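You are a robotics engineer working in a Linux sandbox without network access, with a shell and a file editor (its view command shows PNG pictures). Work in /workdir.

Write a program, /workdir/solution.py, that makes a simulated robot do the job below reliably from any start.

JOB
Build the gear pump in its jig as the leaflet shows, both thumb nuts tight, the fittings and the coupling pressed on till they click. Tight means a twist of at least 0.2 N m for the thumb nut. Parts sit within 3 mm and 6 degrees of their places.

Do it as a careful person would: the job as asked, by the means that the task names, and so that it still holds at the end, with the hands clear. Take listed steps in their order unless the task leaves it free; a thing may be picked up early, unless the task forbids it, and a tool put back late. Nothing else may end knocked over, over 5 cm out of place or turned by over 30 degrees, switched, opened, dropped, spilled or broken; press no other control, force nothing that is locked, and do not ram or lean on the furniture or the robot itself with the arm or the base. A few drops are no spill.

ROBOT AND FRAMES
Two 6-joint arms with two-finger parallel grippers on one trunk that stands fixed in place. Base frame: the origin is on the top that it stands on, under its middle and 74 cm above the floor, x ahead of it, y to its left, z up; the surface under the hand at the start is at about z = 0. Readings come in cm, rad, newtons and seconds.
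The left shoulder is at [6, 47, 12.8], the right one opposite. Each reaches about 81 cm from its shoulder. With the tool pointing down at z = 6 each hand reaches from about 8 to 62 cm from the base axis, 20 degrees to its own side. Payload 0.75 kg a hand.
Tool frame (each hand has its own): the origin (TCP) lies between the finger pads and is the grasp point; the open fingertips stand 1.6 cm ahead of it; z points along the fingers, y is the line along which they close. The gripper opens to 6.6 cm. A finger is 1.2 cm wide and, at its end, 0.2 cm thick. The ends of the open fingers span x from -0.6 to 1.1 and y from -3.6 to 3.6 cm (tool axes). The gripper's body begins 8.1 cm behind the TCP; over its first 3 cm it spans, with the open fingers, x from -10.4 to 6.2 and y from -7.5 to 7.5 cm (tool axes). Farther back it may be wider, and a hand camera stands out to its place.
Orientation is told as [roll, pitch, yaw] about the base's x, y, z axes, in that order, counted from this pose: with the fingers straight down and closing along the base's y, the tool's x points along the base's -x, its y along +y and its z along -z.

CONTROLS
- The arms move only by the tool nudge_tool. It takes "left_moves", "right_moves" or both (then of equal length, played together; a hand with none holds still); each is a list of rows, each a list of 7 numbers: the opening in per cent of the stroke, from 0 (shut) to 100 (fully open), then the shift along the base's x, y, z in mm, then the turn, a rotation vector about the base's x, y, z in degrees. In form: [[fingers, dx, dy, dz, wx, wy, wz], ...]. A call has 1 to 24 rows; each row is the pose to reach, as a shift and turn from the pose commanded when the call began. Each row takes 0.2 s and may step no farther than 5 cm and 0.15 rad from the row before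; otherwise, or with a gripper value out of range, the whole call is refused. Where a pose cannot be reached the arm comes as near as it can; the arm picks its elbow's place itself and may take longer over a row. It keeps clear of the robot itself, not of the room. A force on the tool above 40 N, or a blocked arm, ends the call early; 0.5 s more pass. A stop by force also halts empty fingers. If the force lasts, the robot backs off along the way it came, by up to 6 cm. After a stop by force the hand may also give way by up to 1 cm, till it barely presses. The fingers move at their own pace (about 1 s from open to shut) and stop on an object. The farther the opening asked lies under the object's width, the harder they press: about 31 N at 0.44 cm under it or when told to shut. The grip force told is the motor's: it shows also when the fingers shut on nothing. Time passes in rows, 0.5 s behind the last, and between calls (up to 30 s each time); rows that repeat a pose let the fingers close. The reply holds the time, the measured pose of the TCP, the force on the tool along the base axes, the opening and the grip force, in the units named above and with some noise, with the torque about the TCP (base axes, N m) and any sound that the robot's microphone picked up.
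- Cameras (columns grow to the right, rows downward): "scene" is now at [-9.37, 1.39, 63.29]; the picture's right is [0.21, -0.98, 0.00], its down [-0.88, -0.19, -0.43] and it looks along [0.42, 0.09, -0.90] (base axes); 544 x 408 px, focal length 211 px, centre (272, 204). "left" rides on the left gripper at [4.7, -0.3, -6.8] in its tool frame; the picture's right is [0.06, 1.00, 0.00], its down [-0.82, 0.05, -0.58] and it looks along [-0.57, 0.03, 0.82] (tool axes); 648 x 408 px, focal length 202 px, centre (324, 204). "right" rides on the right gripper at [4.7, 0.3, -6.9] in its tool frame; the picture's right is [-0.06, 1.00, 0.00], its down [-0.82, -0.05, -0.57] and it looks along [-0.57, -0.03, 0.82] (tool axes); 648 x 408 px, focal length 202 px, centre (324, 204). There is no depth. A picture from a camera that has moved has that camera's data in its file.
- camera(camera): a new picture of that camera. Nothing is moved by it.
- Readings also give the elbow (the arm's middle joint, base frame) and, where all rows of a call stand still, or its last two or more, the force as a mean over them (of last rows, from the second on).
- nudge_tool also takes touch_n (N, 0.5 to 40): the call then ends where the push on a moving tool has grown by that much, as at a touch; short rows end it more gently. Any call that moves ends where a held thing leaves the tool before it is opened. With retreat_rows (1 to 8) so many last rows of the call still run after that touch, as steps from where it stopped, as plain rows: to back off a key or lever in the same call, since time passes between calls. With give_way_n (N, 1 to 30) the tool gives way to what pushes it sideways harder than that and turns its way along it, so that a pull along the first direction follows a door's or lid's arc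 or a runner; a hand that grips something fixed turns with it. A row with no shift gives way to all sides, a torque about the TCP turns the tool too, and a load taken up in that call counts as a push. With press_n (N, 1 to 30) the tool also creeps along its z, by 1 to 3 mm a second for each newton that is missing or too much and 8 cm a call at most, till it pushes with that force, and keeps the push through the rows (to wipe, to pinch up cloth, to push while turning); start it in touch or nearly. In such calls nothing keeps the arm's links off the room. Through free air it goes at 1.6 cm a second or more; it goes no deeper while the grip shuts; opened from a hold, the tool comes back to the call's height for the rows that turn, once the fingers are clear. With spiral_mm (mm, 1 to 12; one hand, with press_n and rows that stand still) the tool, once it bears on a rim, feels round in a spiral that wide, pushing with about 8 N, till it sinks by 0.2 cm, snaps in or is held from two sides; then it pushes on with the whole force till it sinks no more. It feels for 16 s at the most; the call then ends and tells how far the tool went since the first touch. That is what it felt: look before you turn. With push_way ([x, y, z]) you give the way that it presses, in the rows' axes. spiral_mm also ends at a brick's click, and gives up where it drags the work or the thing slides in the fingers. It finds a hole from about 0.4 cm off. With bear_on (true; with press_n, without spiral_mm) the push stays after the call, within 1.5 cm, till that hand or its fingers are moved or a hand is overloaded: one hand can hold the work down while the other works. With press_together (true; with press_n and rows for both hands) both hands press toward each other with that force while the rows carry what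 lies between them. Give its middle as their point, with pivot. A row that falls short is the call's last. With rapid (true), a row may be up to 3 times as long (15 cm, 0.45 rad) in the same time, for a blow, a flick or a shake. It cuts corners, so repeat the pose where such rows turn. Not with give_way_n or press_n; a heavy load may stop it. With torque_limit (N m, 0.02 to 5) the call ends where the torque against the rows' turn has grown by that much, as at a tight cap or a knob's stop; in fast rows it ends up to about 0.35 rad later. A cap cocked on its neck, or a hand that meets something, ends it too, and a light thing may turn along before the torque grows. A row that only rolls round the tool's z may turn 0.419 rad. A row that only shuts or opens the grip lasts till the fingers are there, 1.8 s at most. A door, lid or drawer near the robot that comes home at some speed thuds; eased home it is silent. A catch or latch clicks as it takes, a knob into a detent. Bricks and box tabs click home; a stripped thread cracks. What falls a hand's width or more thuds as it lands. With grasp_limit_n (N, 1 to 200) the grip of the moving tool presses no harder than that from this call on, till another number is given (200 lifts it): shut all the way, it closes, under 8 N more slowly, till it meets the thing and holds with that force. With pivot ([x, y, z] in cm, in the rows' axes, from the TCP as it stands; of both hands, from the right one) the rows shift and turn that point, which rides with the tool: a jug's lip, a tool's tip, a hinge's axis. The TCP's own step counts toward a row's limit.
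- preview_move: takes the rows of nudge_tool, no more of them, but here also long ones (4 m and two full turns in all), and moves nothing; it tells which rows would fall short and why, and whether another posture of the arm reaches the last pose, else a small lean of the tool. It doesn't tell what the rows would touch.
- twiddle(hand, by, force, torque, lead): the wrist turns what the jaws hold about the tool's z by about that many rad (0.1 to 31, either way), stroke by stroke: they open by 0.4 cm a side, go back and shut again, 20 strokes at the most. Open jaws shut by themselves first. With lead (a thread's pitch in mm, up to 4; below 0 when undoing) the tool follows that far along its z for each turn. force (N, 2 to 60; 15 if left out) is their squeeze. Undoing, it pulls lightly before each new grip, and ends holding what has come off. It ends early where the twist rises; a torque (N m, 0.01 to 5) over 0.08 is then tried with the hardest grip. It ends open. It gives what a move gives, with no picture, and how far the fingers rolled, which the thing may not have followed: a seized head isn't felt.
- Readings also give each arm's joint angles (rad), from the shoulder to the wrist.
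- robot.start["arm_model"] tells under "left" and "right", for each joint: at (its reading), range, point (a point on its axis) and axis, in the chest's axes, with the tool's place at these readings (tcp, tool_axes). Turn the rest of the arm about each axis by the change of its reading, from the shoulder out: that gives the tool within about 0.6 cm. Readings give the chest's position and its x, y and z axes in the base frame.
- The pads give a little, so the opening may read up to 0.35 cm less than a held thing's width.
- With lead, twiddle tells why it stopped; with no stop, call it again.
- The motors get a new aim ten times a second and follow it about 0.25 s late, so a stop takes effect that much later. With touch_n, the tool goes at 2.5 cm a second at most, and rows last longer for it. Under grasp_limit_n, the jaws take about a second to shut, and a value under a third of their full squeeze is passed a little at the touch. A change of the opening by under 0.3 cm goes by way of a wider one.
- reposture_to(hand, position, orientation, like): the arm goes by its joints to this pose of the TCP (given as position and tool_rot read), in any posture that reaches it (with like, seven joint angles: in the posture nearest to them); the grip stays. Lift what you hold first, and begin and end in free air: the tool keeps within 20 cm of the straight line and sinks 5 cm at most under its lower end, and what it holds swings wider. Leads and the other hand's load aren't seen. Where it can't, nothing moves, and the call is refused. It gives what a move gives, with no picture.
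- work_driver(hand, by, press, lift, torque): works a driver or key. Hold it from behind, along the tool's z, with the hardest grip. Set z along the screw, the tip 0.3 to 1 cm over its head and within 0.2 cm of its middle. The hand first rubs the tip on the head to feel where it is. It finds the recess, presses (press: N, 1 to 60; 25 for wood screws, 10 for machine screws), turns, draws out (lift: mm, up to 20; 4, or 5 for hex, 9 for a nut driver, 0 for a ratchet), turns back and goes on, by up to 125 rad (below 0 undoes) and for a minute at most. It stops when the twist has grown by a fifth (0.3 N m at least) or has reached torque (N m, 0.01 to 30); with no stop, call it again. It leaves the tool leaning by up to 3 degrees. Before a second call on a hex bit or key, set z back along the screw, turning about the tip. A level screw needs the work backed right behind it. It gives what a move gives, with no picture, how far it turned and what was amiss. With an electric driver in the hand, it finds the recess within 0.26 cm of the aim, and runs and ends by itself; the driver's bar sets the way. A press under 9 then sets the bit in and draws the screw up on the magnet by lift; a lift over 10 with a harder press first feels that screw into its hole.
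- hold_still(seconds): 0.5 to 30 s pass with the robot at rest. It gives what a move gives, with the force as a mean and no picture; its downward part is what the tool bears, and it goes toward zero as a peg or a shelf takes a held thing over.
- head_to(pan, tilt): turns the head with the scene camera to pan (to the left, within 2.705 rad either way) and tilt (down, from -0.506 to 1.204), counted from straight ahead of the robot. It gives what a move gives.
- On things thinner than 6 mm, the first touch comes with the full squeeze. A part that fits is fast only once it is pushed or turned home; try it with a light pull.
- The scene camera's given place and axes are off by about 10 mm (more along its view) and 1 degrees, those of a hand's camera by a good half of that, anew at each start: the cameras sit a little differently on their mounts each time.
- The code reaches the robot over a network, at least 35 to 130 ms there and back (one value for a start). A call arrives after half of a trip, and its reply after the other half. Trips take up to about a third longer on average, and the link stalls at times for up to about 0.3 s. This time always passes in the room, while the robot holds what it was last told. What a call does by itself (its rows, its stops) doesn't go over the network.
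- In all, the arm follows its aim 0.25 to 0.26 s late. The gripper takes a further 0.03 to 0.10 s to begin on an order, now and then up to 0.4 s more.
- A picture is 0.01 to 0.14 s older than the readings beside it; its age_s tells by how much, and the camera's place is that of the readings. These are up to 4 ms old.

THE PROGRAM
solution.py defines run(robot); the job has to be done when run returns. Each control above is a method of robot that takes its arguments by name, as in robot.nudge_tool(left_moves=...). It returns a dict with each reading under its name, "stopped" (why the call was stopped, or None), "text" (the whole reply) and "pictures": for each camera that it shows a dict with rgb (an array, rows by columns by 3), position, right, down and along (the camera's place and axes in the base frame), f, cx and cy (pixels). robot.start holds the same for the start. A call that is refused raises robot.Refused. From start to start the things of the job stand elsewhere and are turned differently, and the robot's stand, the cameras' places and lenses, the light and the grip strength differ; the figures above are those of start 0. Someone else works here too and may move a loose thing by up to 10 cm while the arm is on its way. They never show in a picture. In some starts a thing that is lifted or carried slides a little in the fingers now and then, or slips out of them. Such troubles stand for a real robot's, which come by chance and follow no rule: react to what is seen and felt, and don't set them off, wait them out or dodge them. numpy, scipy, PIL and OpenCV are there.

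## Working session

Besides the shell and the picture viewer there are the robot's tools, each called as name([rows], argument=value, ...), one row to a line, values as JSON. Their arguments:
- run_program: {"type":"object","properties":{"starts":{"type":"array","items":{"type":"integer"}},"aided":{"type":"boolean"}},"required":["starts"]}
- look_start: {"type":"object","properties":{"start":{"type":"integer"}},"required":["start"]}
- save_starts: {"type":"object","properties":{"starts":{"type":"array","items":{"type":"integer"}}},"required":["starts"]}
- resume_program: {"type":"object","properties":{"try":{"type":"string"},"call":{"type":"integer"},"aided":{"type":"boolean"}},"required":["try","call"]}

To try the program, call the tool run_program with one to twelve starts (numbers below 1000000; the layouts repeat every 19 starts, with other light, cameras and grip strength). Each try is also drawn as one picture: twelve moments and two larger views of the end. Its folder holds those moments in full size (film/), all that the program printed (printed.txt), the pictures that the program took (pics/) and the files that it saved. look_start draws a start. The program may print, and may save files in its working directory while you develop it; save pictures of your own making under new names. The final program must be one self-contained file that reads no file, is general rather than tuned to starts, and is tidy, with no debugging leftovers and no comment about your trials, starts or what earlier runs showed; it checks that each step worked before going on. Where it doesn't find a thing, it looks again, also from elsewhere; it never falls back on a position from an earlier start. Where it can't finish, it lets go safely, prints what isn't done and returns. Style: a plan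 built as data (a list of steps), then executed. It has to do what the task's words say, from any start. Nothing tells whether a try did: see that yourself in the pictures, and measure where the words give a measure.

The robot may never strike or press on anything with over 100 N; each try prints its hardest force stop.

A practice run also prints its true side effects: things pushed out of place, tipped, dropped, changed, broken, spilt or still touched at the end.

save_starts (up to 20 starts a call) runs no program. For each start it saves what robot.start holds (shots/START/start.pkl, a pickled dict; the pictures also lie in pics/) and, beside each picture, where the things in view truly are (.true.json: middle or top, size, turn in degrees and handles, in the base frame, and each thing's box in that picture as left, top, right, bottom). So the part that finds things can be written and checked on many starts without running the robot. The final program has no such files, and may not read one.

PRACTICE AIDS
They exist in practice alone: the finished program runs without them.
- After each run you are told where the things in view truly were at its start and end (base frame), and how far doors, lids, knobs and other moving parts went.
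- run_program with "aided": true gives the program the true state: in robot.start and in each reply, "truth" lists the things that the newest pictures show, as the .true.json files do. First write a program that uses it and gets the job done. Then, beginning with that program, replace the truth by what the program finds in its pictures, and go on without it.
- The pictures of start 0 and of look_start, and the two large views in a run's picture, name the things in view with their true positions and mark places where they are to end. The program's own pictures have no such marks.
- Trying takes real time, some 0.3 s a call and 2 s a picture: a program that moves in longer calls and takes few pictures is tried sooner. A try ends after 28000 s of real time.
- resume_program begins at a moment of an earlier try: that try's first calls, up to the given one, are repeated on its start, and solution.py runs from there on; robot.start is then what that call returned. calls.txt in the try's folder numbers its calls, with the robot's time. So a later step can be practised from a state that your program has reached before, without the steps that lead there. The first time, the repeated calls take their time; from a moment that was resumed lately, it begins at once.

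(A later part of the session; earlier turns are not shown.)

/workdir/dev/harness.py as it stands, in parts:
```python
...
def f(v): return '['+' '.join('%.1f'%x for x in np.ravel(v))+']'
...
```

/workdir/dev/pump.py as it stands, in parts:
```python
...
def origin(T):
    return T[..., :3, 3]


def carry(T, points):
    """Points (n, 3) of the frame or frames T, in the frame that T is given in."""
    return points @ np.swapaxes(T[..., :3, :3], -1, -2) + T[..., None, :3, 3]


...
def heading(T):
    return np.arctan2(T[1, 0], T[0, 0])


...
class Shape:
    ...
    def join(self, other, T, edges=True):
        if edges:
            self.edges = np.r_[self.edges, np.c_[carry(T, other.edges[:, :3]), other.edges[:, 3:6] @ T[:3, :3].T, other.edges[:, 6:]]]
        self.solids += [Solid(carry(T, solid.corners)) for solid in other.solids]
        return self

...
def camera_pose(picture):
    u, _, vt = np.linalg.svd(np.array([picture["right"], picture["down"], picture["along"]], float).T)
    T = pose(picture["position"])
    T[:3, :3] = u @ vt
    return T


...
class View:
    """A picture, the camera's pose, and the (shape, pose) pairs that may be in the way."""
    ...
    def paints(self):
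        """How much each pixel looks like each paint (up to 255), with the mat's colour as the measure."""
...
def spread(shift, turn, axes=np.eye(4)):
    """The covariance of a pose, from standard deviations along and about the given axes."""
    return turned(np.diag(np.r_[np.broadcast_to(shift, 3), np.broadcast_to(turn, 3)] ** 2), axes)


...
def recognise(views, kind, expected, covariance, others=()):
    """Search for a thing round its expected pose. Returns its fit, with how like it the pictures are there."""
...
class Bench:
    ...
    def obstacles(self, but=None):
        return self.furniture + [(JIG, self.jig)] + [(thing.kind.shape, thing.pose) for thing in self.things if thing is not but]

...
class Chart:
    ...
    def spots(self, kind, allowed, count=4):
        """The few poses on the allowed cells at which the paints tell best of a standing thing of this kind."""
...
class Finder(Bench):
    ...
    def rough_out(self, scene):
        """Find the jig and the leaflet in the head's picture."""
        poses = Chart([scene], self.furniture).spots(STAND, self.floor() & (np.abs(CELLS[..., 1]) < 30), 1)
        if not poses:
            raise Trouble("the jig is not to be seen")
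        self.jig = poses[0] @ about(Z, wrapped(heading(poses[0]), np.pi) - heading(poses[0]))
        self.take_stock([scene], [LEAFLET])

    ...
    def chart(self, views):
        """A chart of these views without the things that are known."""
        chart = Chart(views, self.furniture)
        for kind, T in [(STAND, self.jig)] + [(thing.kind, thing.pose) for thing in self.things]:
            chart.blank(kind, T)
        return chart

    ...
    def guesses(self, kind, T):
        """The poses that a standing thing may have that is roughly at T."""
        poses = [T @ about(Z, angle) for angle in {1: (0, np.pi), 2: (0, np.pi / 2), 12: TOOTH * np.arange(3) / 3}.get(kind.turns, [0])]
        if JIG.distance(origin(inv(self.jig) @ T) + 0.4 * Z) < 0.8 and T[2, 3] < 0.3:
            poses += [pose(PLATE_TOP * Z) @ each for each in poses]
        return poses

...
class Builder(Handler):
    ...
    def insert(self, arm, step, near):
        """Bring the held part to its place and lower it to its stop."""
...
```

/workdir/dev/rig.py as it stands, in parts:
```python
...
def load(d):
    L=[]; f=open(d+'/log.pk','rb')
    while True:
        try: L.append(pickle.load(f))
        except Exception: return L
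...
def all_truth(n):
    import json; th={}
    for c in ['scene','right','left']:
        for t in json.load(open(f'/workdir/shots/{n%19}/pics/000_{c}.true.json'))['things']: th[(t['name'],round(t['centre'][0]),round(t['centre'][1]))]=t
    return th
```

```bash
cd /workdir && for s in 85 88 89 90 91 92 93 94 95; do echo "=== $s"; grep -E "TROUBLE|SCREWED|TIGHTEN|PRESSED" runs/036_start$s/dbg.txt | cut -c1-230; done
```

```text
=== 85
  TIGHTEN True 0.302:0.01 0.306:0.23 0.334:0.24 0.364:0.26 0.391:0.39 0.421:0.34 0.447:0.42
  SCREWED True 34.2 
  TIGHTEN True 0.238:0.00 0.248:0.19 0.259:0.40 0.299:0.32 0.321:0.48
  SCREWED True 34.0 
  PRESSED True snap [0.9 2.9 6.7]
  PRESSED True snap [-1.7 -1.0 6.6]
  PRESSED True snap [4.4 6.6 13.1]
=== 88
TROUBLE c169 the drive gear is not where it was
TROUBLE c505 the bush has slid too far in the fingers
TROUBLE c530 the bush is not where it was
TROUBLE c625 the thumb nut was missed by the fingers
  TIGHTEN False -2.517:-0.07 -2.505:0.13 -2.474:0.17 -2.454:0.29 -2.422:0.36 -2.390:0.31 -2.361:0.26 -2.329:0.25 -2.299:0.22 -2.262:0.21 -2.229:0.16 -2.199:0.10 -2.174:0.14 -2.142:0.12 -2.111:0.07 -2.074:0.10 -2.047:0.06
TROUBLE c818 the thumb nut was missed by the fingers
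  TIGHTEN True -0.804:0.16 -0.788:0.25 -0.759:0.24 -0.730:0.31 -0.690:0.23 -0.667:0.30 -0.637:0.26 -0.603:0.23 -0.568:0.13 -0.542:0.20 -0.514:0.26 -0.484:0.18 -0.454:0.29 -0.424:0.32 -0.397:0.34 -0.366:0.31 -0.338:0.38
  SCREWED True 35.6 
  TIGHTEN True 0.144:-0.11 0.156:0.22 0.183:0.28 0.205:0.28 0.237:0.37 0.265:0.34 0.298:0.38
  SCREWED True 33.9 
  PRESSED True snap [-1.5 -2.0 8.9]
  PRESSED True snap [-6.3 -9.2 3.6]
  PRESSED True snap [-11.1 -14.4 2.1]
=== 89
TROUBLE c101 the idler axle is not seen in its seat
TROUBLE c416 the idler gear has left the fingers
  TIGHTEN False 1.344:-0.34 1.352:-0.09 1.376:0.03 1.417:-0.03 1.433:0.12 1.464:0.11 1.498:-0.02 1.528:0.11 1.554:0.08
  TIGHTEN True -2.784:0.10 -2.769:0.19 -2.743:0.28 -2.708:0.20 -2.678:0.17 -2.649:0.23 -2.621:0.29 -2.601:0.33 -2.574:0.32 -2.535:0.14 -2.513:0.37
  SCREWED True 36.1 
  TIGHTEN False 0.306:-0.01 0.313:0.16 0.346:0.25 0.377:0.23 0.408:0.25 0.438:0.19 0.470:0.18 0.503:0.18 0.532:0.16 0.563:0.13 0.593:0.11 0.631:0.06 0.657:0.12 0.686:0.18 0.709:0.22 0.742:0.30 0.763:0.31
  TIGHTEN True -2.805:-0.04 -2.801:0.26 -2.775:0.25 -2.743:0.24 -2.709:0.28 -2.676:0.25 -2.644:0.26 -2.603:0.13 -2.584:0.28 -2.560:0.31 -2.521:0.24 -2.492:0.26 -2.470:0.32 -2.439:0.30 -2.409:0.35 -2.383:0.30 -2.349:0.32
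  SCREWED True 35.4 
  PRESSED True snap [0.3 0.4 4.4]
  PRESSED True snap [-6.4 -14.8 1.0]
  PRESSED True snap [-3.9 -9.4 1.5]
=== 90
  TIGHTEN True 0.323:-0.13 0.329:0.17 0.357:0.19 0.381:0.24 0.410:0.33 0.438:0.40 0.468:0.39
  SCREWED True 34.0 
  TIGHTEN True 0.530:-0.08 0.535:0.28 0.565:0.26 0.592:0.33 0.623:0.44 0.654:0.40
  SCREWED True 34.1 
  PRESSED True snap [-2.9 -5.1 1.1]
TROUBLE c665 the right arm was stopped on its way
  PRESSED True snap [0.8 3.1 4.2]
  PRESSED True snap [-0.7 -1.2 11.8]
=== 91
TROUBLE c151 the dowel has slid too far in the fingers
  TIGHTEN True -2.347:-0.12 -2.338:0.13 -2.314:0.25 -2.281:0.26 -2.257:0.30 -2.225:0.30 -2.196:0.36 -2.168:0.34 -2.139:0.34
  SCREWED True 38.4 
  TIGHTEN True 1.408:-0.15 1.413:0.18 1.418:0.45 1.438:0.61 1.469:0.62
  SCREWED True 34.9 
  PRESSED True snap [-0.1 -0.9 7.1]
  PRESSED True snap [-0.5 0.2 10.4]
  PRESSED True snap [-8.3 -10.9 1.2]
=== 92
TROUBLE c547 the thumb nut is not where it was
TROUBLE c669 the thumb nut is not where it was
  TIGHTEN True -0.287:-0.22 -0.287:0.13 -0.264:0.29 -0.240:0.32 -0.211:0.39 -0.181:0.27 -0.146:0.33
  SCREWED True 34.1 
  TIGHTEN True 0.293:-0.13 0.293:0.22 0.316:0.32 0.342:0.36 0.370:0.33
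  SCREWED True 34.0 
  PRESSED True snap [0.6 1.5 10.4]
  PRESSED True snap [-0.7 -1.5 8.6]
  PRESSED True snap [-2.7 -3.8 13.0]
=== 93
TROUBLE c450 the thumb nut is not where it was
TROUBLE c519 the thumb nut was missed by the fingers
  TIGHTEN False -2.437:-0.11 -2.429:0.21 -2.403:0.23 -2.375:0.25 -2.351:0.32 -2.315:0.26 -2.293:0.27 -2.259:0.33 -2.227:0.27 -2.192:0.26 -2.162:0.26 -2.133:0.27 -2.089:0.06 -2.061:0.07 -2.035:0.14 -2.003:0.12 -1.976:0.19
  TIGHTEN True -2.468:-0.06 -2.465:0.29 -2.433:0.29 -2.402:0.26 -2.380:0.38 -2.355:0.47 -2.325:0.43
  SCREWED True 36.1 
  TIGHTEN False 1.354:-0.01 1.365:0.24 1.393:0.30 1.422:0.32 1.448:0.37 1.484:0.27 1.517:0.24 1.551:0.27 1.585:0.19 1.622:0.04 1.647:0.19 1.674:0.13 1.703:0.12 1.736:0.15 1.762:0.15 1.794:0.21 1.818:0.30
  TIGHTEN False -2.794:0.09 -2.780:0.29 -2.751:0.23 -2.718:0.24 -2.689:0.24 -2.660:0.31 -2.629:0.32 -2.599:0.32 -2.565:0.24 -2.532:0.20 -2.509:0.26 -2.480:0.28 -2.441:0.19 -2.411:0.19 -2.381:0.24 -2.355:0.27 -2.324:0.25
  TIGHTEN True -2.718:-0.07 -2.716:0.25 -2.689:0.29 -2.664:0.33 -2.631:0.32 -2.601:0.29 -2.572:0.29 -2.535:0.18 -2.507:0.34
  SCREWED True 37.2 
  PRESSED True snap [-9.6 -12.5 3.2]
  PRESSED True snap [5.8 6.0 13.8]
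  PRESSED True snap [3.2 5.6 14.2]
=== 94
TROUBLE c475 the bush has slid too far in the fingers
  TIGHTEN True -1.099:-0.05 -1.091:0.16 -1.055:0.07 -1.028:0.20 -1.009:0.31 -0.975:0.38 -0.948:0.34 -0.922:0.37
  SCREWED True 33.9 
  TIGHTEN True 0.508:-0.06 0.515:0.26 0.535:0.37 0.563:0.41 0.594:0.40
  SCREWED True 34.0 
  PRESSED True snap [4.7 6.0 13.5]
  PRESSED True snap [-8.8 -8.7 -0.9]
  PRESSED True snap [-8.5 -9.9 3.6]
=== 95
TROUBLE c324 the housing is not where it was
  TIGHTEN True 0.512:-0.09 0.517:0.17 0.540:0.31 0.576:0.30 0.602:0.30 0.636:0.28 0.666:0.28 0.690:0.43 0.717:0.38 0.748:0.40
  SCREWED True 34.3 
  TIGHTEN True 0.327:-0.15 0.329:0.17 0.354:0.28 0.387:0.27 0.407:0.35 0.438:0.34 0.469:0.36
  SCREWED True 34.0 
  PRESSED True snap [-1.0 -3.7 15.9]
  PRESSED True snap [-2.5 3.0 2.2]
  PRESSED True snap [-2.4 3.3 10.1]
```

View /workdir/runs/036_start83/pics/007_scene.png

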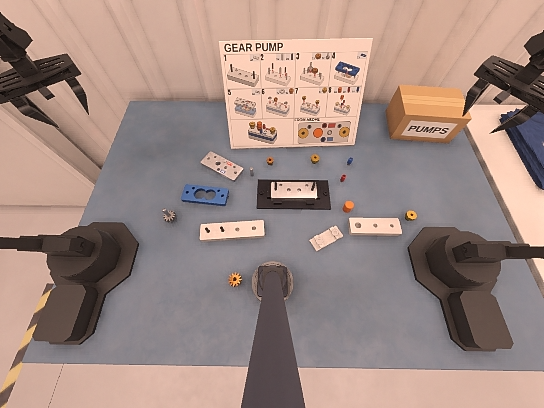

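```bash
cd /workdir && cat dev/src/c_parts.py | sed -n 1,260p
```

```text
# ---------------------------------------------------------------- the things on the bench

STUDS = [(0, 5.4), (0, -5.4)]
DOWEL_HOLES = [(1.6, 3.9), (1.6, -3.9)]
DRIVE_HOLE, IDLER_HOLE = (0, 1.52), (0, -1.52)
INLET_PORT, OUTLET_PORT = (-1.8, 0), (1.8, 0)
PLATE_TOP, BASE_TOP, HOUSING_TOP, COVER_TOP, STUD_TOP = 0.8, 3.0, 4.5, 5.7, 6.7
TOOTH = np.pi / 6


def jig_shape():
    """The jig with the pump's base in it. The dowel holes lie toward x."""
    shape = Shape(0.3).box(5, 11, 0, PLATE_TOP).box(2.7, 6.7, PLATE_TOP, BASE_TOP)
    shape.frame(5, 11, PLATE_TOP, side=-1, rim=1).frame(5, 11, 0, side=-1).frame(2.7, 6.7, BASE_TOP, side=1)
    shape.box(2, 7.95, PLATE_TOP, 2)
    for sign in (1, -1):
        shape.box(3.95, 1.2, PLATE_TOP, 2, (0, 4.8 * sign)).post(0.6, PLATE_TOP, 1.3, (0, 9.7 * sign))
    for centre in STUDS:
        shape.post(0.42, BASE_TOP, STUD_TOP, centre)
    for centre in DOWEL_HOLES:
        shape.ring(0.49, BASE_TOP, centre, side=-1)
    for centre in (DRIVE_HOLE, IDLER_HOLE):
        shape.ring(0.59, BASE_TOP, centre, side=-1)
    return shape


def gear_shape(low):
    shape, top = Shape().post(1.75, low, low + 1.4), low + 1.4
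    flank = np.array([(1.14, -0.17, top), (1.45, -0.18, top), (1.75, -0.05, top)])
    corners = carry(about(Z, TOOTH * np.arange(12)), np.r_[flank, flank[::-1] * [1, -1, 1]]).reshape(-1, 3)
    for index in range(72):
        if index % 6 != 2:
            shape.line(corners[index - 72], corners[index - 71], side=1)
    return shape


def plate_shape(height):
    shape = Shape(0.2).box(2.7, 6.7, 0, height).frame(2.7, 6.7, height).frame(2.7, 6.7, 0)
    for centres, radius in ((STUDS, 0.53), (DOWEL_HOLES, 0.49)):
        for centre in centres:
            shape.ring(radius, height, centre)
    return shape


def housing_shape():
    shape = plate_shape(1.5)
    for centre in (DRIVE_HOLE, IDLER_HOLE):
        rim = Shape(0.2).ring(1.82, 1.5, centre).edges
        shape.edges = np.r_[shape.edges, rim[rim[:, 1] * centre[1] > 0.6]]
    return shape


def cover_shape():
    return plate_shape(1.2).ring(0.87, 1.2, DRIVE_HOLE).ring(0.59, 1.2, IDLER_HOLE).ring(0.56, 1.2, INLET_PORT)


def fitting_shape(stub):
    return Shape().drum(0.65, 0.8, 3.1, 0.18).drum(stub, 0, 0.9, 0.05, ends=[-1]).ring(0.42, 3.1)


def collar_shape(radius, neck, height, hole):
    shape = Shape().drum(radius, neck, height, 0.05, ends=[-1]).drum(0.8, 0, neck + 0.1, 0.05, ends=[-1])
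    return shape.ring(radius - 0.02, height).ring(hole, height, side=-1).ring(hole, 0, side=-1)


def rest_shape():
    shape, rib = Shape().box(4.5, 1.8, 0, 0.4).frame(4.5, 1.8, 0.4, side=1), Shape().box(0.6, 1.8, 0, 1.2)
    return shape.join(rib, pose(2.6 * X)).join(rib, pose(-2.6 * X))


def hull(corners, spacing=1.0):
    shape = Shape(spacing)
    shape.solids.append(Solid(corners))
    return shape


def leaflet_shape():
    """The leaflet on its stand. Its origin is at the middle of its near edge."""
    face = np.array([(0, 21, 0.2), (0, -21, 0.2), (12.5, -21, 26.5), (12.5, 21, 26.5)])
    shape = hull(np.r_[face, lattice((0, 19.3), (-21, 21), [0])])
    for a, b in zip(face, np.roll(face, 1, 0)):
        shape.line(b, a, trim=1)
    return shape


def hand_points(opening):
    """Points all over the gripper, in the tool frame."""
    points = [lattice((-3.2, 0, 3.2), np.linspace(-7.5, 7.5, 7), (-8.1, -11.5)),
              lattice((3.5, 6.3), (-1.3, 1.3), (-5.8, -8.5)),
              lattice((-10.4, -8, -5), (-2.5, 0, 2.5), (-10, -12.5, -15)),
              circle(3.5, -16, count=8), circle(3.5, -21, count=8)]
    for z in (1.85, 1.4, 0.9, 0.3, -0.4, -1.2, -2, -3, -4, -5.5):
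        back, front, inner, outer = (np.interp(-z, (-1.9, 2, 4, 5.5), values) for values in (
            (-0.2, -1.6, -2.3, -2.9), (0.8, 1.6, 3.3, 3.8), (0, 0.4, 0.6, 0.75), (0.2, 1.85, 2.8, 3.3)))
        sides = opening / 2 + np.linspace(inner, outer, 2 if z > 0 else 3)
        points.append(lattice(np.linspace(back, front, 4), np.r_[sides, -sides], [z]))
    return np.concatenate(points)


def spikes(obstacles):
    """The tops of the obstacles that are thin enough to pass between the points of the gripper."""
    return np.concatenate([carry(T, solid.corners[solid.corners[:, 2] > solid.corners[:, 2].max() - 0.01][::4])
                           for shape, T in obstacles for solid in shape.solids if np.ptp(solid.corners[:, 0]) < 1.5])


def clearance(poses, points, obstacles, enough=4.0):
    """For each pose, how far the points that it carries stay from the (shape, pose) obstacles."""
    world = carry(poses, points)
    least = np.full(world.shape[:-1], float(enough))
    for shape, T in obstacles:
        corners = carry(T, shape.corners)
        near = ((world > corners.min(0) - enough) & (world < corners.max(0) + enough)).all(-1)
        if near.any():
            least[near] = np.minimum(least[near], shape.distance(carry(inv(T), world[near])))
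    return least.min(-1)


def round_marks(paint, z, inner, outer):
    """Paint that shows on these circles, and not on those."""
    return [(paint, np.concatenate([circle(radius, z, count=12) for radius in radii]), weight)
            for radii, weight in ((inner, 1), (outer, -1))]


def border(half_x, half_y, z, centre=(0, 0)):
    return Shape(min(half_x, half_y, 2) / 2).frame(half_x, half_y, z, centre=centre, trim=0).edges[:, :3]


def box_marks(paint, half_x, half_y, z, weight=1.0):
    return [(paint, border(half_x - 0.5, half_y - 0.5, z), weight), (paint, border(half_x + 0.8, half_y + 0.8, z), -weight)]


@dataclass(eq=False)
class Kind:
    """A sort of thing. Its frame has its origin under its middle and z up, as it is fitted."""
    name: str
    shape: Shape
    marks: list                 # (paint, points at one height, weight)
    turns: int = 24             # in how many ways round it is the same; 24 if it is round
    width: float = 0.0          # between the fingers
    grip: float = 0.0           # how high on it they pinch
    bearings: tuple = (0,)      # how the tool may be turned to it about z
    steepest: float = 0.53      # how far the tool may lean
    pinch: tuple = (0.3, 0, 1.55)   # where the fingers hold it, in the tool frame
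    flips: bool = False         # whether it is the same upside down

    def __post_init__(self):
        self.pinch = np.array(self.pinch)
        self.radius, self.height = norm(self.shape.corners[:, :2]).max(), self.shape.corners[:, 2].max()
        self.spins = about(Z, np.arange(self.turns) * 2 * np.pi / self.turns)
        self.round = self.turns == 24
        self.middle = np.array([0, 0, self.height / 2])
        self.flip = pose(self.height * Z, np.pi * X)
        self.lying = pose(self.radius * Z, np.pi / 2 * Y) @ pose(-self.middle)

    def silhouette(self, eye):
        """Marks for any pose: its paint within its outline as seen from eye, and not just outside."""
        core, halo = [], []
        for solid in self.shape.solids:
            centre, spokes = solid.centre, solid.corners[::3] - solid.centre
            core += [centre + 0.75 * spokes, centre + spokes * [0.6, 0.6, 0.25]]
            halo += [centre + spokes + 0.5 * np.sign(spokes) * Z, centre + spokes * [1, 1, 0.5] + 0.5 * unit(spokes * [1, 1, 0])]
        halo = np.concatenate(halo)
        free = ~np.any([solid.hides(2 * halo - eye, eye, 0.25) for solid in self.shape.solids], 0)
        return [(self.marks[0][0], np.concatenate(core), 1), (self.marks[0][0], halo[free], -1)]

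    def bare(self):
        """This kind as told by its edges alone; between the fingers its paint is in their shade."""
        return replace(self, marks=[])

    def blot(self):
        """This kind with marks by which it shows on a chart however it lies."""
        if self.turns < 12:
            return self
        size = np.hypot(self.radius, self.height / 2)
        return replace(self, marks=round_marks(self.marks[0][0], min(self.radius, self.height / 2), [0.7 * self.radius], [size + 0.7]))

    def attitudes(self):
        """Poses, with its middle at the origin, that come near any way in which it may have landed."""
        yaws = about(Z, np.arange(24) * np.pi / 12)
        if self.turns < 12:
            turns = [yaws @ pose(turn=lean) for lean in 0.3 * np.array([0 * X, X, -X, Y, -Y])]
        else:
            slants = np.pi / 6 * np.arange(1, 4 if self.flips else 6)
            turns = [about(Z, [0] if self.round else TOOTH * np.arange(3) / 3)] + [yaws[::2] @ about(Y, slant) for slant in slants]
            turns += [] if self.flips else [about(Y, [np.pi])]
        return np.concatenate(turns) @ pose(-self.middle)


@dataclass(eq=False)
class Thing:
    kind: Kind
    pose: np.ndarray            # on the bench, or in the tool frame while it is held
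    doubt: np.ndarray           # the covariance of that pose
    fitted: bool = False


MAST = hull(np.r_[circle(2.8, 12), circle(2.8, 50, (-10, 0))]).post(5.5, 0, 3).post(4.3, 0, 14)
ARM_FOOT = Shape().post(12, 0, 2.5).post(8, 0, 16)
JIG = jig_shape()
STAND = Kind("jig", JIG, box_marks("black", 5, 11, PLATE_TOP, 0.7) + box_marks("steel", 2.7, 6.7, BASE_TOP, 0.3), 2)
LEAFLET = Kind("leaflet", leaflet_shape(),
               [("steel", lattice([0.4], range(-20, 21), [0.7]), 0.6), ("steel", lattice([0.4], (-23, -22, 22, 23), [0.7]), -0.2),
                ("mat", lattice([-0.8], range(-20, 21), [0]), 0.4)], 1)
CARTON = Kind("carton", Shape(0.7).box(7, 10, 0, 11).frame(7, 10, 11).frame(7, 10, 0),
              box_marks("warm", 7, 10, 11, 0.6) + box_marks("warm", 7, 10, 0.5, 0.4), 2)
SHAFT_BLOCK = Kind("shaft block", Shape().box(8.8, 2.3, 0, 1.8).frame(8.8, 2.3, 1.8, side=1), box_marks("white", 8.8, 2.3, 1.8), 2)
FITTING_BLOCK = Kind("fitting block", Shape().box(7, 2.3, 0, 1.8).frame(7, 2.3, 1.8, side=1), box_marks("white", 7, 2.3, 1.8), 2)
REST = Kind("ribbed rest", rest_shape(), box_marks("white", 4.5, 1.8, 0.5), 2)

CROSSWISE = (np.pi / 2, -np.pi / 2)
LABELS = [("red", border(0.3, 0.6, 1.2, (1.8, -1.9)), 0.5), ("blue", border(0.3, 0.5, 1.2, (-1.8, -1.8)), 0.3)]
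AXLE = Kind("idler axle", Shape().drum(0.5, 0, 3.8, 0.15).ring(0.38, 3.79, side=1), round_marks("steel", 3.8, [0.2], [1.1]), 24, 1.0, 2.7, flips=True)
DOWEL = Kind("dowel", Shape().drum(0.4, 0, 3.6, 0.12, side=-1), round_marks("black", 3.2, [0.2], [1.1]), 24, 0.8, 2.6, flips=True)
DRIVE_GEAR = Kind("drive gear", gear_shape(1.1).drum(0.5, 0, 6.2, 0.15), round_marks("steel", 2.5, [0.8, 1.1], [2.3]), 12, 1.0, 4.6, (0, TOOTH / 2))
IDLER_GEAR = Kind("idler gear", gear_shape(0).ring(0.52, 1.4, side=-1), round_marks("bronze", 1.4, [0.9, 1.3], [2.3]), 12, 3.4, 0.7, (TOOTH / 2,), 0.36, flips=True)
HOUSING = Kind("housing", housing_shape(), box_marks("blue", 2.7, 6.7, 1.5), 1, 5.4, 0.75, CROSSWISE)
COVER = Kind("cover", cover_shape(), box_marks("steel", 2.7, 6.7, 1.2, 0.6) + LABELS, 1, 5.4, 0.6, CROSSWISE)
WASHER = Kind("washer", Shape().drum(1.0, 0, 0.3, 0.05).ring(0.46, 0.3), round_marks("steel", 0.3, [0.75], [1.5]), 24, 2.0, 0.1, steepest=0.36, flips=True)
BUSH = Kind("bush", collar_shape(1.1, 1.0, 2.0, 0.52), round_marks("bronze", 2.0, [0.8], [1.8]), 24, 2.2, 1.5)
NUT = Kind("thumb nut", collar_shape(1.33, 1.2, 2.4, 0.44), round_marks("brass", 2.4, [0.9], [2.0]), 24, 2.66, 1.8, steepest=0.05, pinch=(0, 0, 1.1))
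INLET = Kind("inlet fitting", fitting_shape(0.49), round_marks("blue", 2.3, [0.45], [1.4]), 24, 1.3, 2.2)
OUTLET = Kind("outlet fitting", fitting_shape(0.39), round_marks("red", 2.3, [0.45], [1.4]), 24, 1.3, 2.2)
COUPLING = Kind("coupling", Shape().drum(1.24, 0, 3.0, 0.09).ring(0.54, 0, side=-1), round_marks("orange", 3.0, [0.4, 0.9], [2.0]), 24, 2.5, 2.2)
STOCK = [LEAFLET, CARTON, HOUSING, SHAFT_BLOCK, FITTING_BLOCK, COVER, REST, NUT, NUT, COUPLING, BUSH, IDLER_GEAR,
         INLET, OUTLET, DOWEL, DOWEL, WASHER, WASHER, DRIVE_GEAR, AXLE]     # the easiest to tell come first
HOLDERS = {DOWEL: (SHAFT_BLOCK, lattice((-6.6, -2.6, 2.6, 6.6), [0], [0.5])), WASHER: (REST, lattice((-2.6, 2.6), [0], [1.2]))}
```

```bash
cd /workdir && cat dev/src/b_vision.py
```

```text
# ---------------------------------------------------------------- pictures

def camera_pose(picture):
    u, _, vt = np.linalg.svd(np.array([picture["right"], picture["down"], picture["along"]], float).T)
    T = pose(picture["position"])
    T[:3, :3] = u @ vt
    return T


def ramp(values, low, high):
    return np.clip((values - low) / (high - low), 0, 1)


def unhidden(points, eye, things):
    """Which of the points show from eye past these (shape, pose) pairs."""
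    clear, sights = np.ones(len(points), bool), unit(points - eye)
    for shape, T in things:
        local = carry(inv(T), np.r_[points, [eye]])
        for solid in shape.solids:
            toward = T[:3, :3] @ (solid.centre - local[-1])
            near = clear & ((sights @ toward) ** 2 > toward @ toward - (solid.radius + 0.1) ** 2)
            if near.any():
                clear[near] = ~solid.hides(local[:-1][near], local[-1], 0.04)
    return clear


class View:
    """A picture, the camera's pose, and the (shape, pose) pairs that may be in the way."""

    def __init__(self, picture, camera, blockers=()):
        self.picture = picture
        self.rgb = np.asarray(picture["rgb"])
        self.size = self.rgb.shape[:2]
        self.focal = picture["f"]
        self.centre = np.array([picture["cx"], picture["cy"]]) - 0.5
        self.camera = camera
        self.blockers = list(blockers)

    @property
    @lru_cache(maxsize=4)
    def image(self):
        return cv2.GaussianBlur(self.rgb.astype(np.float32), (0, 0), 0.7)

    @cached_property
    def paints(self):
        """How much each pixel looks like each paint (up to 255), with the mat's colour as the measure."""
        pixels = self.project(lattice(np.arange(0, 50, 0.5), np.arange(-40, 40, 0.5), [0]))
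        column, row = np.unique(pixels[self.inside(pixels)].astype(int), axis=0).T
        colours = self.image[row, column] + 8
        warmth = np.log(colours[:, 0] / colours[:, 2])
        colours = colours[(warmth < -0.12) & (warmth > -0.6) & (colours[:, 1] > 50)]
        mat = np.median(colours, 0) if len(colours) > 30 else np.array([110, 127, 147])
        red, green, blue = np.moveaxis((self.image + 8) / mat * [0.865, 1, 1.155], -1, 0).astype(np.float32)
        warmth, light = np.log(red / blue), np.log((red + green + blue) / 3)
        hue, warm = (green - blue) / np.maximum(red - blue, 1e-3) + green / red, ramp(warmth, 0.17, 0.45)
        grey = ramp(warmth, -0.21, -0.11) * (1 - warm)

        def tinted(low, high):
            return warm * ramp(hue, low - 0.09, low + 0.09) * ramp(hue, high + 0.09, high - 0.09)
        paints = {"blue": ramp(warmth, -0.42, -0.62), "red": tinted(0, 0.78), "orange": tinted(0.78, 1.16),
                  "bronze": tinted(1.13, 1.43), "brass": tinted(1.4, 2.1), "steel": grey * ramp(light, -0.6, -0.25),
                  "white": grey * ramp(light, 0.05, 0.35), "mat": ramp(np.abs(warmth + 0.29), 0.17, 0.08), "warm": warm,
                  "black": ramp(light, -0.45, -0.8) * (1 - warm) * ramp(warmth, -0.45, -0.3)}
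        return {name: (255 * values).astype(np.uint8) for name, values in paints.items()}

    @cached_property
    def grain(self):
        """For each pixel, the way that the colour changes (as twice its angle); nearly 127 long from a faint edge on."""
        across, down = (cv2.Sobel(self.image, -1, *order, scale=1 / 8) for order in ((1, 0), (0, 1)))
        grain = np.stack([(across ** 2 - down ** 2).sum(2), 2 * (across * down).sum(2)], -1)
        return np.rint(127 * grain / (norm(grain)[..., None] + FAINT ** 2)).astype(np.int8)

    def covered(self, things, margin):
        """The pixels that these (shape, pose) pairs cover, grown by a margin in pixels."""
        mask = np.zeros(self.size, np.uint8)
        for shape, T in things:
            for solid in shape.solids:
                local = carry(inv(self.camera) @ T, solid.corners)
                ahead, behind = local[local[:, 2] > 0.5], local[local[:, 2] <= 0.5]
                shares = (ahead[:, None, 2:] - 0.5) / (ahead[:, None, 2:] - behind[:, 2:])
                local = np.r_[ahead, (ahead[:, None] + shares * (behind - ahead[:, None])).reshape(-1, 3)]
                if len(local):
                    cv2.fillConvexPoly(mask, cv2.convexHull(np.rint(self.project(carry(self.camera, local))).astype(np.int32)), 1)
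        return cv2.dilate(mask, np.ones((2 * margin + 1,) * 2, np.uint8)) > 0

    def overlook(self, things):
        """Take no more notice of the edges of these (shape, pose) pairs."""
        mask = np.ones(self.size, np.int8)
        for shape, T in things:
            points, ways, _ = shape.outline(origin(inv(T) @ self.camera))
            pixels = self.project(carry(T, np.r_[points, points + shape.spacing / 2 * ways]))
            for pixel in np.rint(pixels[self.inside(pixels, 0)]).astype(int).tolist():
                cv2.circle(mask, pixel, 2, 0, -1)
        self.grain = self.grain * mask[..., None]
        return self

    def project(self, points):
        local = (points - origin(self.camera)) @ self.camera[:3, :3]
        return local[..., :2] / np.maximum(local[..., 2:], 0.1) * self.focal + self.centre

    def inside(self, pixels, border=4):
        column, row, (height, width) = pixels[..., 0], pixels[..., 1], self.size
        return (column > border) & (row > border) & (column < width - 1 - border) & (row < height - 1 - border)

    def sees(self, points, others=()):
        return self.inside(self.project(points)) & unhidden(points, origin(self.camera), [*self.blockers, *others])

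    def read(self, image, pixels):
        """The image's nearest values at any array of pixels; 0 outside of it."""
        column, row = np.moveaxis(np.rint(pixels).astype(int), -1, 0)
        height, width = image.shape[:2]
        inside = self.inside(pixels, 0)
        return image[row.clip(0, height - 1), column.clip(0, width - 1)] * (inside if image.ndim == 2 else inside[..., None])

    def trace(self, T, points, ways):
        """Edge points as pixels, with their outward normals and how much of their length shows."""
        pixels = self.project(carry(T, points))
        tangents = self.project(carry(T, points + 0.01 * ways)) - pixels
        lengths = norm(tangents)
        return pixels, unit(tangents)[..., ::-1] * [-1, 1], lengths / lengths.max(-1, keepdims=True).clip(1e-9)

    def match(self, shape, T, reach, others=()):
        """For each edge point in sight: the point, the nearest edge in the picture, its normal, strength and share."""
        points, ways, sides = shape.outline(origin(inv(T) @ self.camera))
        clear = self.sees(carry(T, points), others)
        points, ways, sides = points[clear], ways[clear], sides[clear]
        if not len(points):
            return points, np.zeros((0, 2)), np.zeros((0, 2)), np.zeros(0), np.zeros(0)
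        pixels, normals, shares = self.trace(T, points, ways)
        steps = np.arange(-reach - 1, reach + 1.01, 0.5)
        grid = (pixels[:, None] + normals[:, None] * steps[:, None]).astype(np.float32)
        profile = cv2.remap(self.image, grid[..., 0], grid[..., 1], cv2.INTER_CUBIC, borderMode=cv2.BORDER_REPLICATE)
        change = profile[:, 2:] - profile[:, :-2]
        slope = norm(change) * (change.sum(2) * sides[:, None] <= 0)
        middle, steps = slope[:, 1:-1], steps[2:-2]
        peaks = middle * (middle >= slope[:, :-2]) * (middle >= slope[:, 2:])
        rows, best = np.arange(len(points)), np.argmax(np.sqrt(peaks) * np.exp(-0.5 * (steps / reach) ** 2), 1)
        a, b, c = (slope[rows, best + k] for k in range(3))
        offsets = steps[best] + 0.5 * np.clip(0.5 * (a - c) / np.minimum(a - 2 * b + c, -1e-6), -1, 1)
        offsets += GLARE * change[rows, best + 1].sum(1) / np.maximum(b * 3 ** 0.5, 1e-6)
        return points, pixels + normals * offsets[:, None], normals, peaks[rows, best], shares


GLARE = 0.15        # pixels by which a light face seems to reach beyond its edge
SWELL = 0.2         # pixels by which all edges of a thing may seem to lie farther out or in
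FAINT = 5.0         # the weakest change of colour per pixel that counts as an edge


@dataclass
class Fit:
    pose: np.ndarray
    covariance: np.ndarray
    information: np.ndarray     # what the edges alone tell of the pose
    support: float              # the share of the edges in sight that were found in place
    count: int                  # how many edge points were in sight
    merit: float = 0.0          # how like the thing the pictures are: over 1 where it stands out well


def spread(shift, turn, axes=np.eye(4)):
    """The covariance of a pose, from standard deviations along and about the given axes."""
    return turned(np.diag(np.r_[np.broadcast_to(shift, 3), np.broadcast_to(turn, 3)] ** 2), axes)


def turned(covariance, T):
    """The covariance of a pose given in T's axes, in the axes that T is given in."""
    R = np.kron(np.eye(2), T[:3, :3])
    return R @ covariance @ R.T


def pivoted(covariance, T, point):
    """The covariance of the pose T, from that of its shift and turn about one of its points."""
    lever = np.eye(6)
    lever[:3, 3:] = np.cross(np.eye(3), T[:3, :3] @ point)
    return lever @ covariance @ lever.T


def best_of(fits):
    return max(fits, key=lambda found: found.merit)


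def fit(views, shape, expected, covariance, start=None, reaches=(4, 3, 2, 1.5), others=()):
    """The pose near the expected one at which the shape's edges lie on those in the pictures."""
    T, prior = expected if start is None else start, inv(covariance)
    for reach in reaches:
        matches = [view.match(shape, T, reach, others) for view in views]
        strength, lengths = (np.concatenate([match[k] for match in matches]) for k in (3, 4))
        swell = 0.0
        for scale in (reach / 2, reach / 3, reach / 4):
            misses, slopes = [], []
            for view, (points, pixels, normals, *_) in zip(views, matches):
                world = carry(T, points)
                local = carry(inv(view.camera), world)
                depth = np.maximum(local[:, 2:], 0.1)
                pull = np.c_[normals, -(normals * local[:, :2] / depth).sum(1)] * view.focal / depth
                pull = pull @ view.camera[:3, :3].T
                misses.append(((pixels - view.project(world)) * normals).sum(1))
                slopes.append(np.c_[pull, np.cross(world - origin(T), pull)])
            misses, slopes = np.concatenate(misses), np.concatenate(slopes)
            weights = (strength > FAINT) * np.minimum(strength / 20, 1) * lengths / (1 + ((misses - swell) / scale) ** 2) / 0.6 ** 2
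            shares = weights / (weights.sum() + SWELL ** -2)
            weighted = (slopes - shares @ slopes).T * weights
            information = weighted @ slopes
            step = np.linalg.solve(information + prior, weighted @ misses + prior @ gap(T, expected))
            T, swell = moved(T, step), shares @ (misses - slopes @ step)
    found = (strength > FAINT) & (np.abs(misses) < 0.7)
    return Fit(T, inv(information + prior), information, found @ lengths / max(lengths.sum(), 1e-9), len(found))


def climb(score, expected, covariance, count=400):
    """The pose that scores best, by ever narrower sampling round the expected one."""
    random, root = np.random.default_rng(0), np.linalg.cholesky(covariance)
    best = np.zeros((1, 6))
    for width, size in ((1.2, count), (0.5, count // 2), (0.25, 300), (0.12, 200), (0.06, 100)):
        draws = np.r_[best, best[random.integers(len(best), size=size)] + random.normal(size=(size, 6)) * width]
        scores = score(moved(expected, draws @ root.T)) - 0.004 * (draws ** 2).sum(1)
        best = draws[np.argsort(-scores)[:8]]
    return moved(expected, root @ best[0])


def contrast(view, shape, T, width, haze=30):
    """A score for poses near T: how far the edges with a known side show it, that many pixels out.

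    Differences between shades that are darker than haze count for little.
    """
    points, ways, sides = shape.outline(origin(inv(T) @ view.camera))
    chosen = np.flatnonzero(view.sees(carry(T, points)) & (sides != 0))
    chosen = chosen[::max(1, len(chosen) // 120)]
    points, ways, sides = points[chosen], ways[chosen], sides[chosen]
    light = cv2.GaussianBlur(np.log(view.image.sum(2) + haze), (0, 0), width / 2)

    def score(poses):
        pixels, normals, _ = view.trace(poses, points, ways)
        out = normals * width
        steps = (view.read(light, pixels - out) - view.read(light, pixels + out)) * view.inside(pixels, width + 1)
        return np.clip(steps * sides, -0.5, 0.5).sum(-1) / max(len(points), 1)
    return score


def likeness(view, kind, T, blur, others=()):
    """A score for poses near T: how well the picture's edges and paints agree with the kind's."""
    eye = origin(inv(T) @ view.camera)
    points, ways, _ = kind.shape.outline(eye)
    chosen = np.flatnonzero(view.sees(carry(T, points), others))
    shown = min(len(chosen) / max(0.3 * len(points), 1), 1)
    chosen = chosen[np.random.default_rng(0).permutation(len(chosen))[:90]]
    points, ways, grain = points[chosen], ways[chosen], cv2.GaussianBlur(view.grain / np.float32(127), (0, 0), blur)
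    marks = kind.silhouette(eye) if kind.marks and tilt(T) > 0.3 and kind.turns > 2 else kind.marks
    marks = [(paint, spots[view.sees(carry(T, spots), others)], weight) for paint, spots, weight in marks]

    def score(poses):
        total = np.zeros(len(poses))
        if len(points):
            pixels, normals, lengths = view.trace(poses, points, ways)
            doubled = np.stack([normals[..., 0] ** 2 - normals[..., 1] ** 2, 2 * normals[..., 0] * normals[..., 1]], -1)
            total += ((view.read(grain, pixels) * doubled).sum(-1) * lengths).sum(-1) / lengths.sum(-1)
        for paint, spots, weight in marks:
            if len(spots):
                painted = view.read(view.paints[paint], view.project(carry(poses, spots))).mean(-1) / 255
                total += (0.6 if weight > 0 else 0.3) * weight * painted
        return shown * total
    return score


def joint_likeness(views, kind, T, blur, others=()):
    scores = [likeness(view, kind, T, blur, others) for view in views]
    return lambda poses: np.mean([score(poses) for score in scores], 0)


def recognise(views, kind, expected, covariance, others=()):
    """Search for a thing round its expected pose. Returns its fit, with how like it the pictures are there."""
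    reach = np.sqrt(covariance[:3, :3].trace()) * views[0].focal / norm(origin(expected) - origin(views[0].camera))
    score = joint_likeness(views, kind, expected, np.clip(reach / 6, 1, 2.5), others)
    start = climb(score, expected, covariance, int(np.clip(150 * reach, 400, 2000)))
    found = fit(views, kind.shape, expected, covariance, start, (3, 2, 1.5), others)
    found.merit = joint_likeness(views, kind, found.pose, 0.8, others)(found.pose[None])[0]
    return found
```

```bash
cd /workdir && cat > tmp/l1.py <<'EOF'
import sys,os,glob,json; sys.path.insert(0,'/workdir/dev')
from replay import *
rig.LOG=open(os.devnull,'w')
def truth(no,name):
    return [t for t in rig.all_truth(no).values() if t['name']==name]
runs=sys.argv[1:] or sorted(os.path.basename(d) for d in glob.glob('/workdir/runs/0[23]*_start*'))
seen=set()
for run in runs:
    no=int(run.split('start')[1])
    fs=[x for x in sorted(glob.glob(f'/workdir/runs/{run}/pics/0[01]*_scene.png')) if '000_' not in x]
    if not fs or no in seen: continue
    seen.add(no)
    p=json.load(open(fs[0][:-4]+'.json')); p['rgb']=cv2.imread(fs[0])[:,:,::-1].copy()
    class R: start=pickle.load(open(f'/workdir/shots/{no%19}/start.pkl','rb'))
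    b=Builder(R); scene=View(p,camera_pose(p)); b.rough_out(scene)
    lt=truth(no,'pump leaflet'); jt=truth(no,'pump base')
    L=b.things[0].pose if b.things else None
    out=f'{run} jig {f(origin(b.jig)[:2])} {57.3*heading(b.jig):.0f} true {jt and jt[0]["centre"][:2]} leaflet '
    out+=f'{f(carry(L,np.array([[6.25,0,0]]))[0,:2])} {57.3*heading(L):.0f}' if L is not None else 'NONE'
    out+=f' true {lt and (lt[0]["centre"][:2],lt[0]["yaw"]+90)}'
    b.things=[]; ch=b.chart([scene]); c=[]
    for T in ch.spots(LEAFLET,CELLS[...,0]>b.jig[0,3]):
        fs=[recognise([scene],LEAFLET,g,spread((1.5,1.5,0.05),(0.004,0.004,0.07)),b.obstacles()) for g in b.guesses(LEAFLET,T)]
        c.append(f(origin(T)[:2])+'%.0f:'%(57.3*heading(T))+'/'.join('%.2f'%x.merit for x in fs))
    print(out,' '.join(c),flush=True)
EOF
./py tmp/l1.py 2>&1 | cut -c1-260
```

```text
031_start80 jig [38.5 -7.5] 0 true [36.5, -6.0] leaflet [63.3 -8.6] -2 true [] [57.5 -9.0]0:1.09/0.50 [41.5 55.0]92:0.84/0.38 [58.0 20.0]-4:0.44/0.57 [39.0 -31.0]76:0.37/0.37
031_start81 jig [25.5 -7.5] 0 true [26.5, -6.0] leaflet [50.6 -11.0] -1 true ([54.8, -8.4], 0.0) [44.0 -10.0]0:1.11/0.50 [41.0 52.5]88:0.95/0.35 [65.0 34.0]0:1.00/0.16 [34.5 22.0]-24:0.41/0.46
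031_start82 jig [36.0 -6.5] 0 true [36.5, -6.0] leaflet [61.0 -8.2] -3 true [] [54.5 -8.0]-4:1.34/0.49 [40.5 54.0]88:0.98/0.19 [39.0 17.5]-32:0.43/0.39 [38.0 -31.5]-124:0.46/0.41
031_start83 jig [26.0 -6.5] 0 true [26.5, -6.0] leaflet [28.7 -3.6] -172 true ([54.5, -5.9], 3.0) [30.5 25.5]-8:0.45/0.44 [37.0 -2.5]24:0.39/0.71 [30.0 -34.0]152:0.45/0.37 [58.0 34.5]160:0.53/0.51
031_start84 jig [36.5 -5.5] 0 true [36.5, -6.0] leaflet [60.5 -8.0] 10 true ([62.7, -8.5], 6.0) [53.0 -8.5]8:1.17/0.51 [39.0 55.0]92:0.81/0.34 [41.0 25.5]-4:0.38/0.37 [57.5 -37.0]12:0.52/0.43
031_start85 jig [36.5 -6.0] 0 true [36.5, -6.0] leaflet [60.8 -5.2] 1 true [] [54.0 -5.0]0:1.17/0.53 [39.0 25.5]-104:0.44/0.35 [56.0 -33.5]8:0.39/0.55
031_start86 jig [26.0 -6.5] 0 true [26.5, -6.0] leaflet [51.5 -7.4] 4 true ([55.4, -6.8], 3.0) [44.5 -8.0]4:1.14/0.49 [39.5 53.5]88:0.86/0.32 [32.5 19.5]8:0.41/0.48 [64.5 34.0]4:0.87/0.35
031_start87 jig [35.5 -6.5] 0 true [36.5, -6.0] leaflet [62.0 -13.9] 2 true [] [55.5 -13.5]0:1.36/0.68 [41.0 53.0]88:0.98/0.37 [43.5 13.0]8:0.44/0.49 [36.0 -35.5]-140:0.41/0.37
031_start88 jig [34.5 -6.0] 0 true [36.5, -6.0] leaflet [59.4 -3.6] 1 true [] [52.0 -2.5]0:1.24/0.52 [41.0 54.0]88:0.88/0.37 [35.5 25.5]0:0.44/0.41 [36.5 -31.5]-128:0.46/0.39
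031_start89 jig [27.0 4.5] 0 true [26.5, 4.0] leaflet [53.0 13.3] 1 true [] [46.0 13.5]0:1.12/0.64 [27.5 -11.0]-88:0.36/0.31 [58.5 39.5]-68:0.64/0.41 [68.5 -8.0]-8:0.51/0.59
036_start90 jig [27.0 -6.0] 0 true [26.5, -6.0] leaflet [51.4 -9.6] -5 true ([53.9, -9.4], -5.0) [45.0 -9.0]-4:1.17/0.60 [56.5 -35.5]68:0.69/0.31 [68.5 35.0]0:1.03/0.31 [37.0 19.0]12:0.42/0.55
036_start91 jig [36.0 -6.0] 0 true [] leaflet [60.5 -9.1] -3 true [] [54.0 -8.0]-4:1.21/0.69 [40.5 53.0]88:0.96/0.35 [50.5 26.0]-100:0.40/0.30 [37.0 -31.0]-120:0.44/0.37
036_start92 jig [26.0 -8.5] 0 true [26.5, -6.0] leaflet [49.7 -13.2] -2 true ([52.9, -10.4], -1.0) [43.0 -13.5]0:1.14/0.57 [41.0 53.5]88:0.81/0.37 [67.5 34.0]0:0.94/0.09 [55.0 -39.5]68:0.66/0.32
036_start93 jig [35.5 -6.5] 0 true [36.5, -6.0] leaflet [59.8 -0.1] 0 true [] [54.5 -1.0]4:0.99/0.61 [48.0 27.0]-16:0.35/0.47 [36.5 -25.5]92:0.40/0.37
036_start94 jig [37.0 -6.0] 0 true [36.5, -6.0] leaflet [59.7 -2.8] -3 true [] [53.0 -2.0]-4:1.12/0.56 [46.5 26.5]0:0.46/0.29 [37.5 -26.5]100:0.32/0.37
036_start95 jig [28.0 4.5] 0 true [26.5, 4.0] leaflet [50.9 -5.6] 3 true ([51.9, -5.9], 2.0) [44.5 -6.5]4:1.11/0.59 [40.0 24.5]20:0.48/0.39 [70.0 34.0]4:0.61/0.36 [48.0 -35.0]12:0.45/0.53
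```

```bash
cd /workdir && cat > tmp/l2.py <<'EOF'
import sys,os,glob,json; sys.path.insert(0,'/workdir/dev')
from replay import *
ims=[]
for run in ('036_start83','036_start90'):
    fs=[x for x in sorted(glob.glob(f'/workdir/runs/{run}/pics/0[01]*_scene.png')) if '000_' not in x]
    p=json.load(open(fs[0][:-4]+'.json')); p['rgb']=cv2.imread(fs[0])[:,:,::-1].copy()
    v=View(p,camera_pose(p))
    row=[v.rgb[:,:,::-1]]+[cv2.cvtColor(v.paints[k],cv2.COLOR_GRAY2BGR) for k in('steel','mat')]
    ims.append(np.hstack([cv2.resize(x[20:260,120:440],None,fx=1.6,fy=1.6) for x in row]))
    print(v.rgb[145,240:340:10],v.rgb[153,240:340:10])
cv2.imwrite('/workdir/tmp/a.png',np.vstack(ims))
EOF
./py tmp/l2.py
```

```text
[[230 189 168]
 [230 187 166]
 [213 173 150]
 [211 170 151]
 [220 180 160]
 [238 199 178]
 [242 204 185]
 [244 208 191]
 [235 202 186]
 [218 187 172]] [[128 124 130]
 [131 128 133]
 [131 129 135]
 [135 130 134]
 [133 129 135]
 [129 126 132]
 [130 128 133]
 [134 128 132]
 [134 131 137]
 [141 135 142]]
[[108 128 147]
 [103 124 144]
 [106 127 145]
 [109 129 147]
 [107 128 146]
 [104 124 143]
 [100 121 139]
 [102 123 141]
 [105 125 142]
 [102 123 141]] [[103 124 143]
 [107 128 145]
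 [106 127 146]
 [108 129 148]
 [107 129 148]
 [105 128 148]
 [107 129 147]
 [110 130 148]
 [109 130 147]
 [113 132 150]]
```

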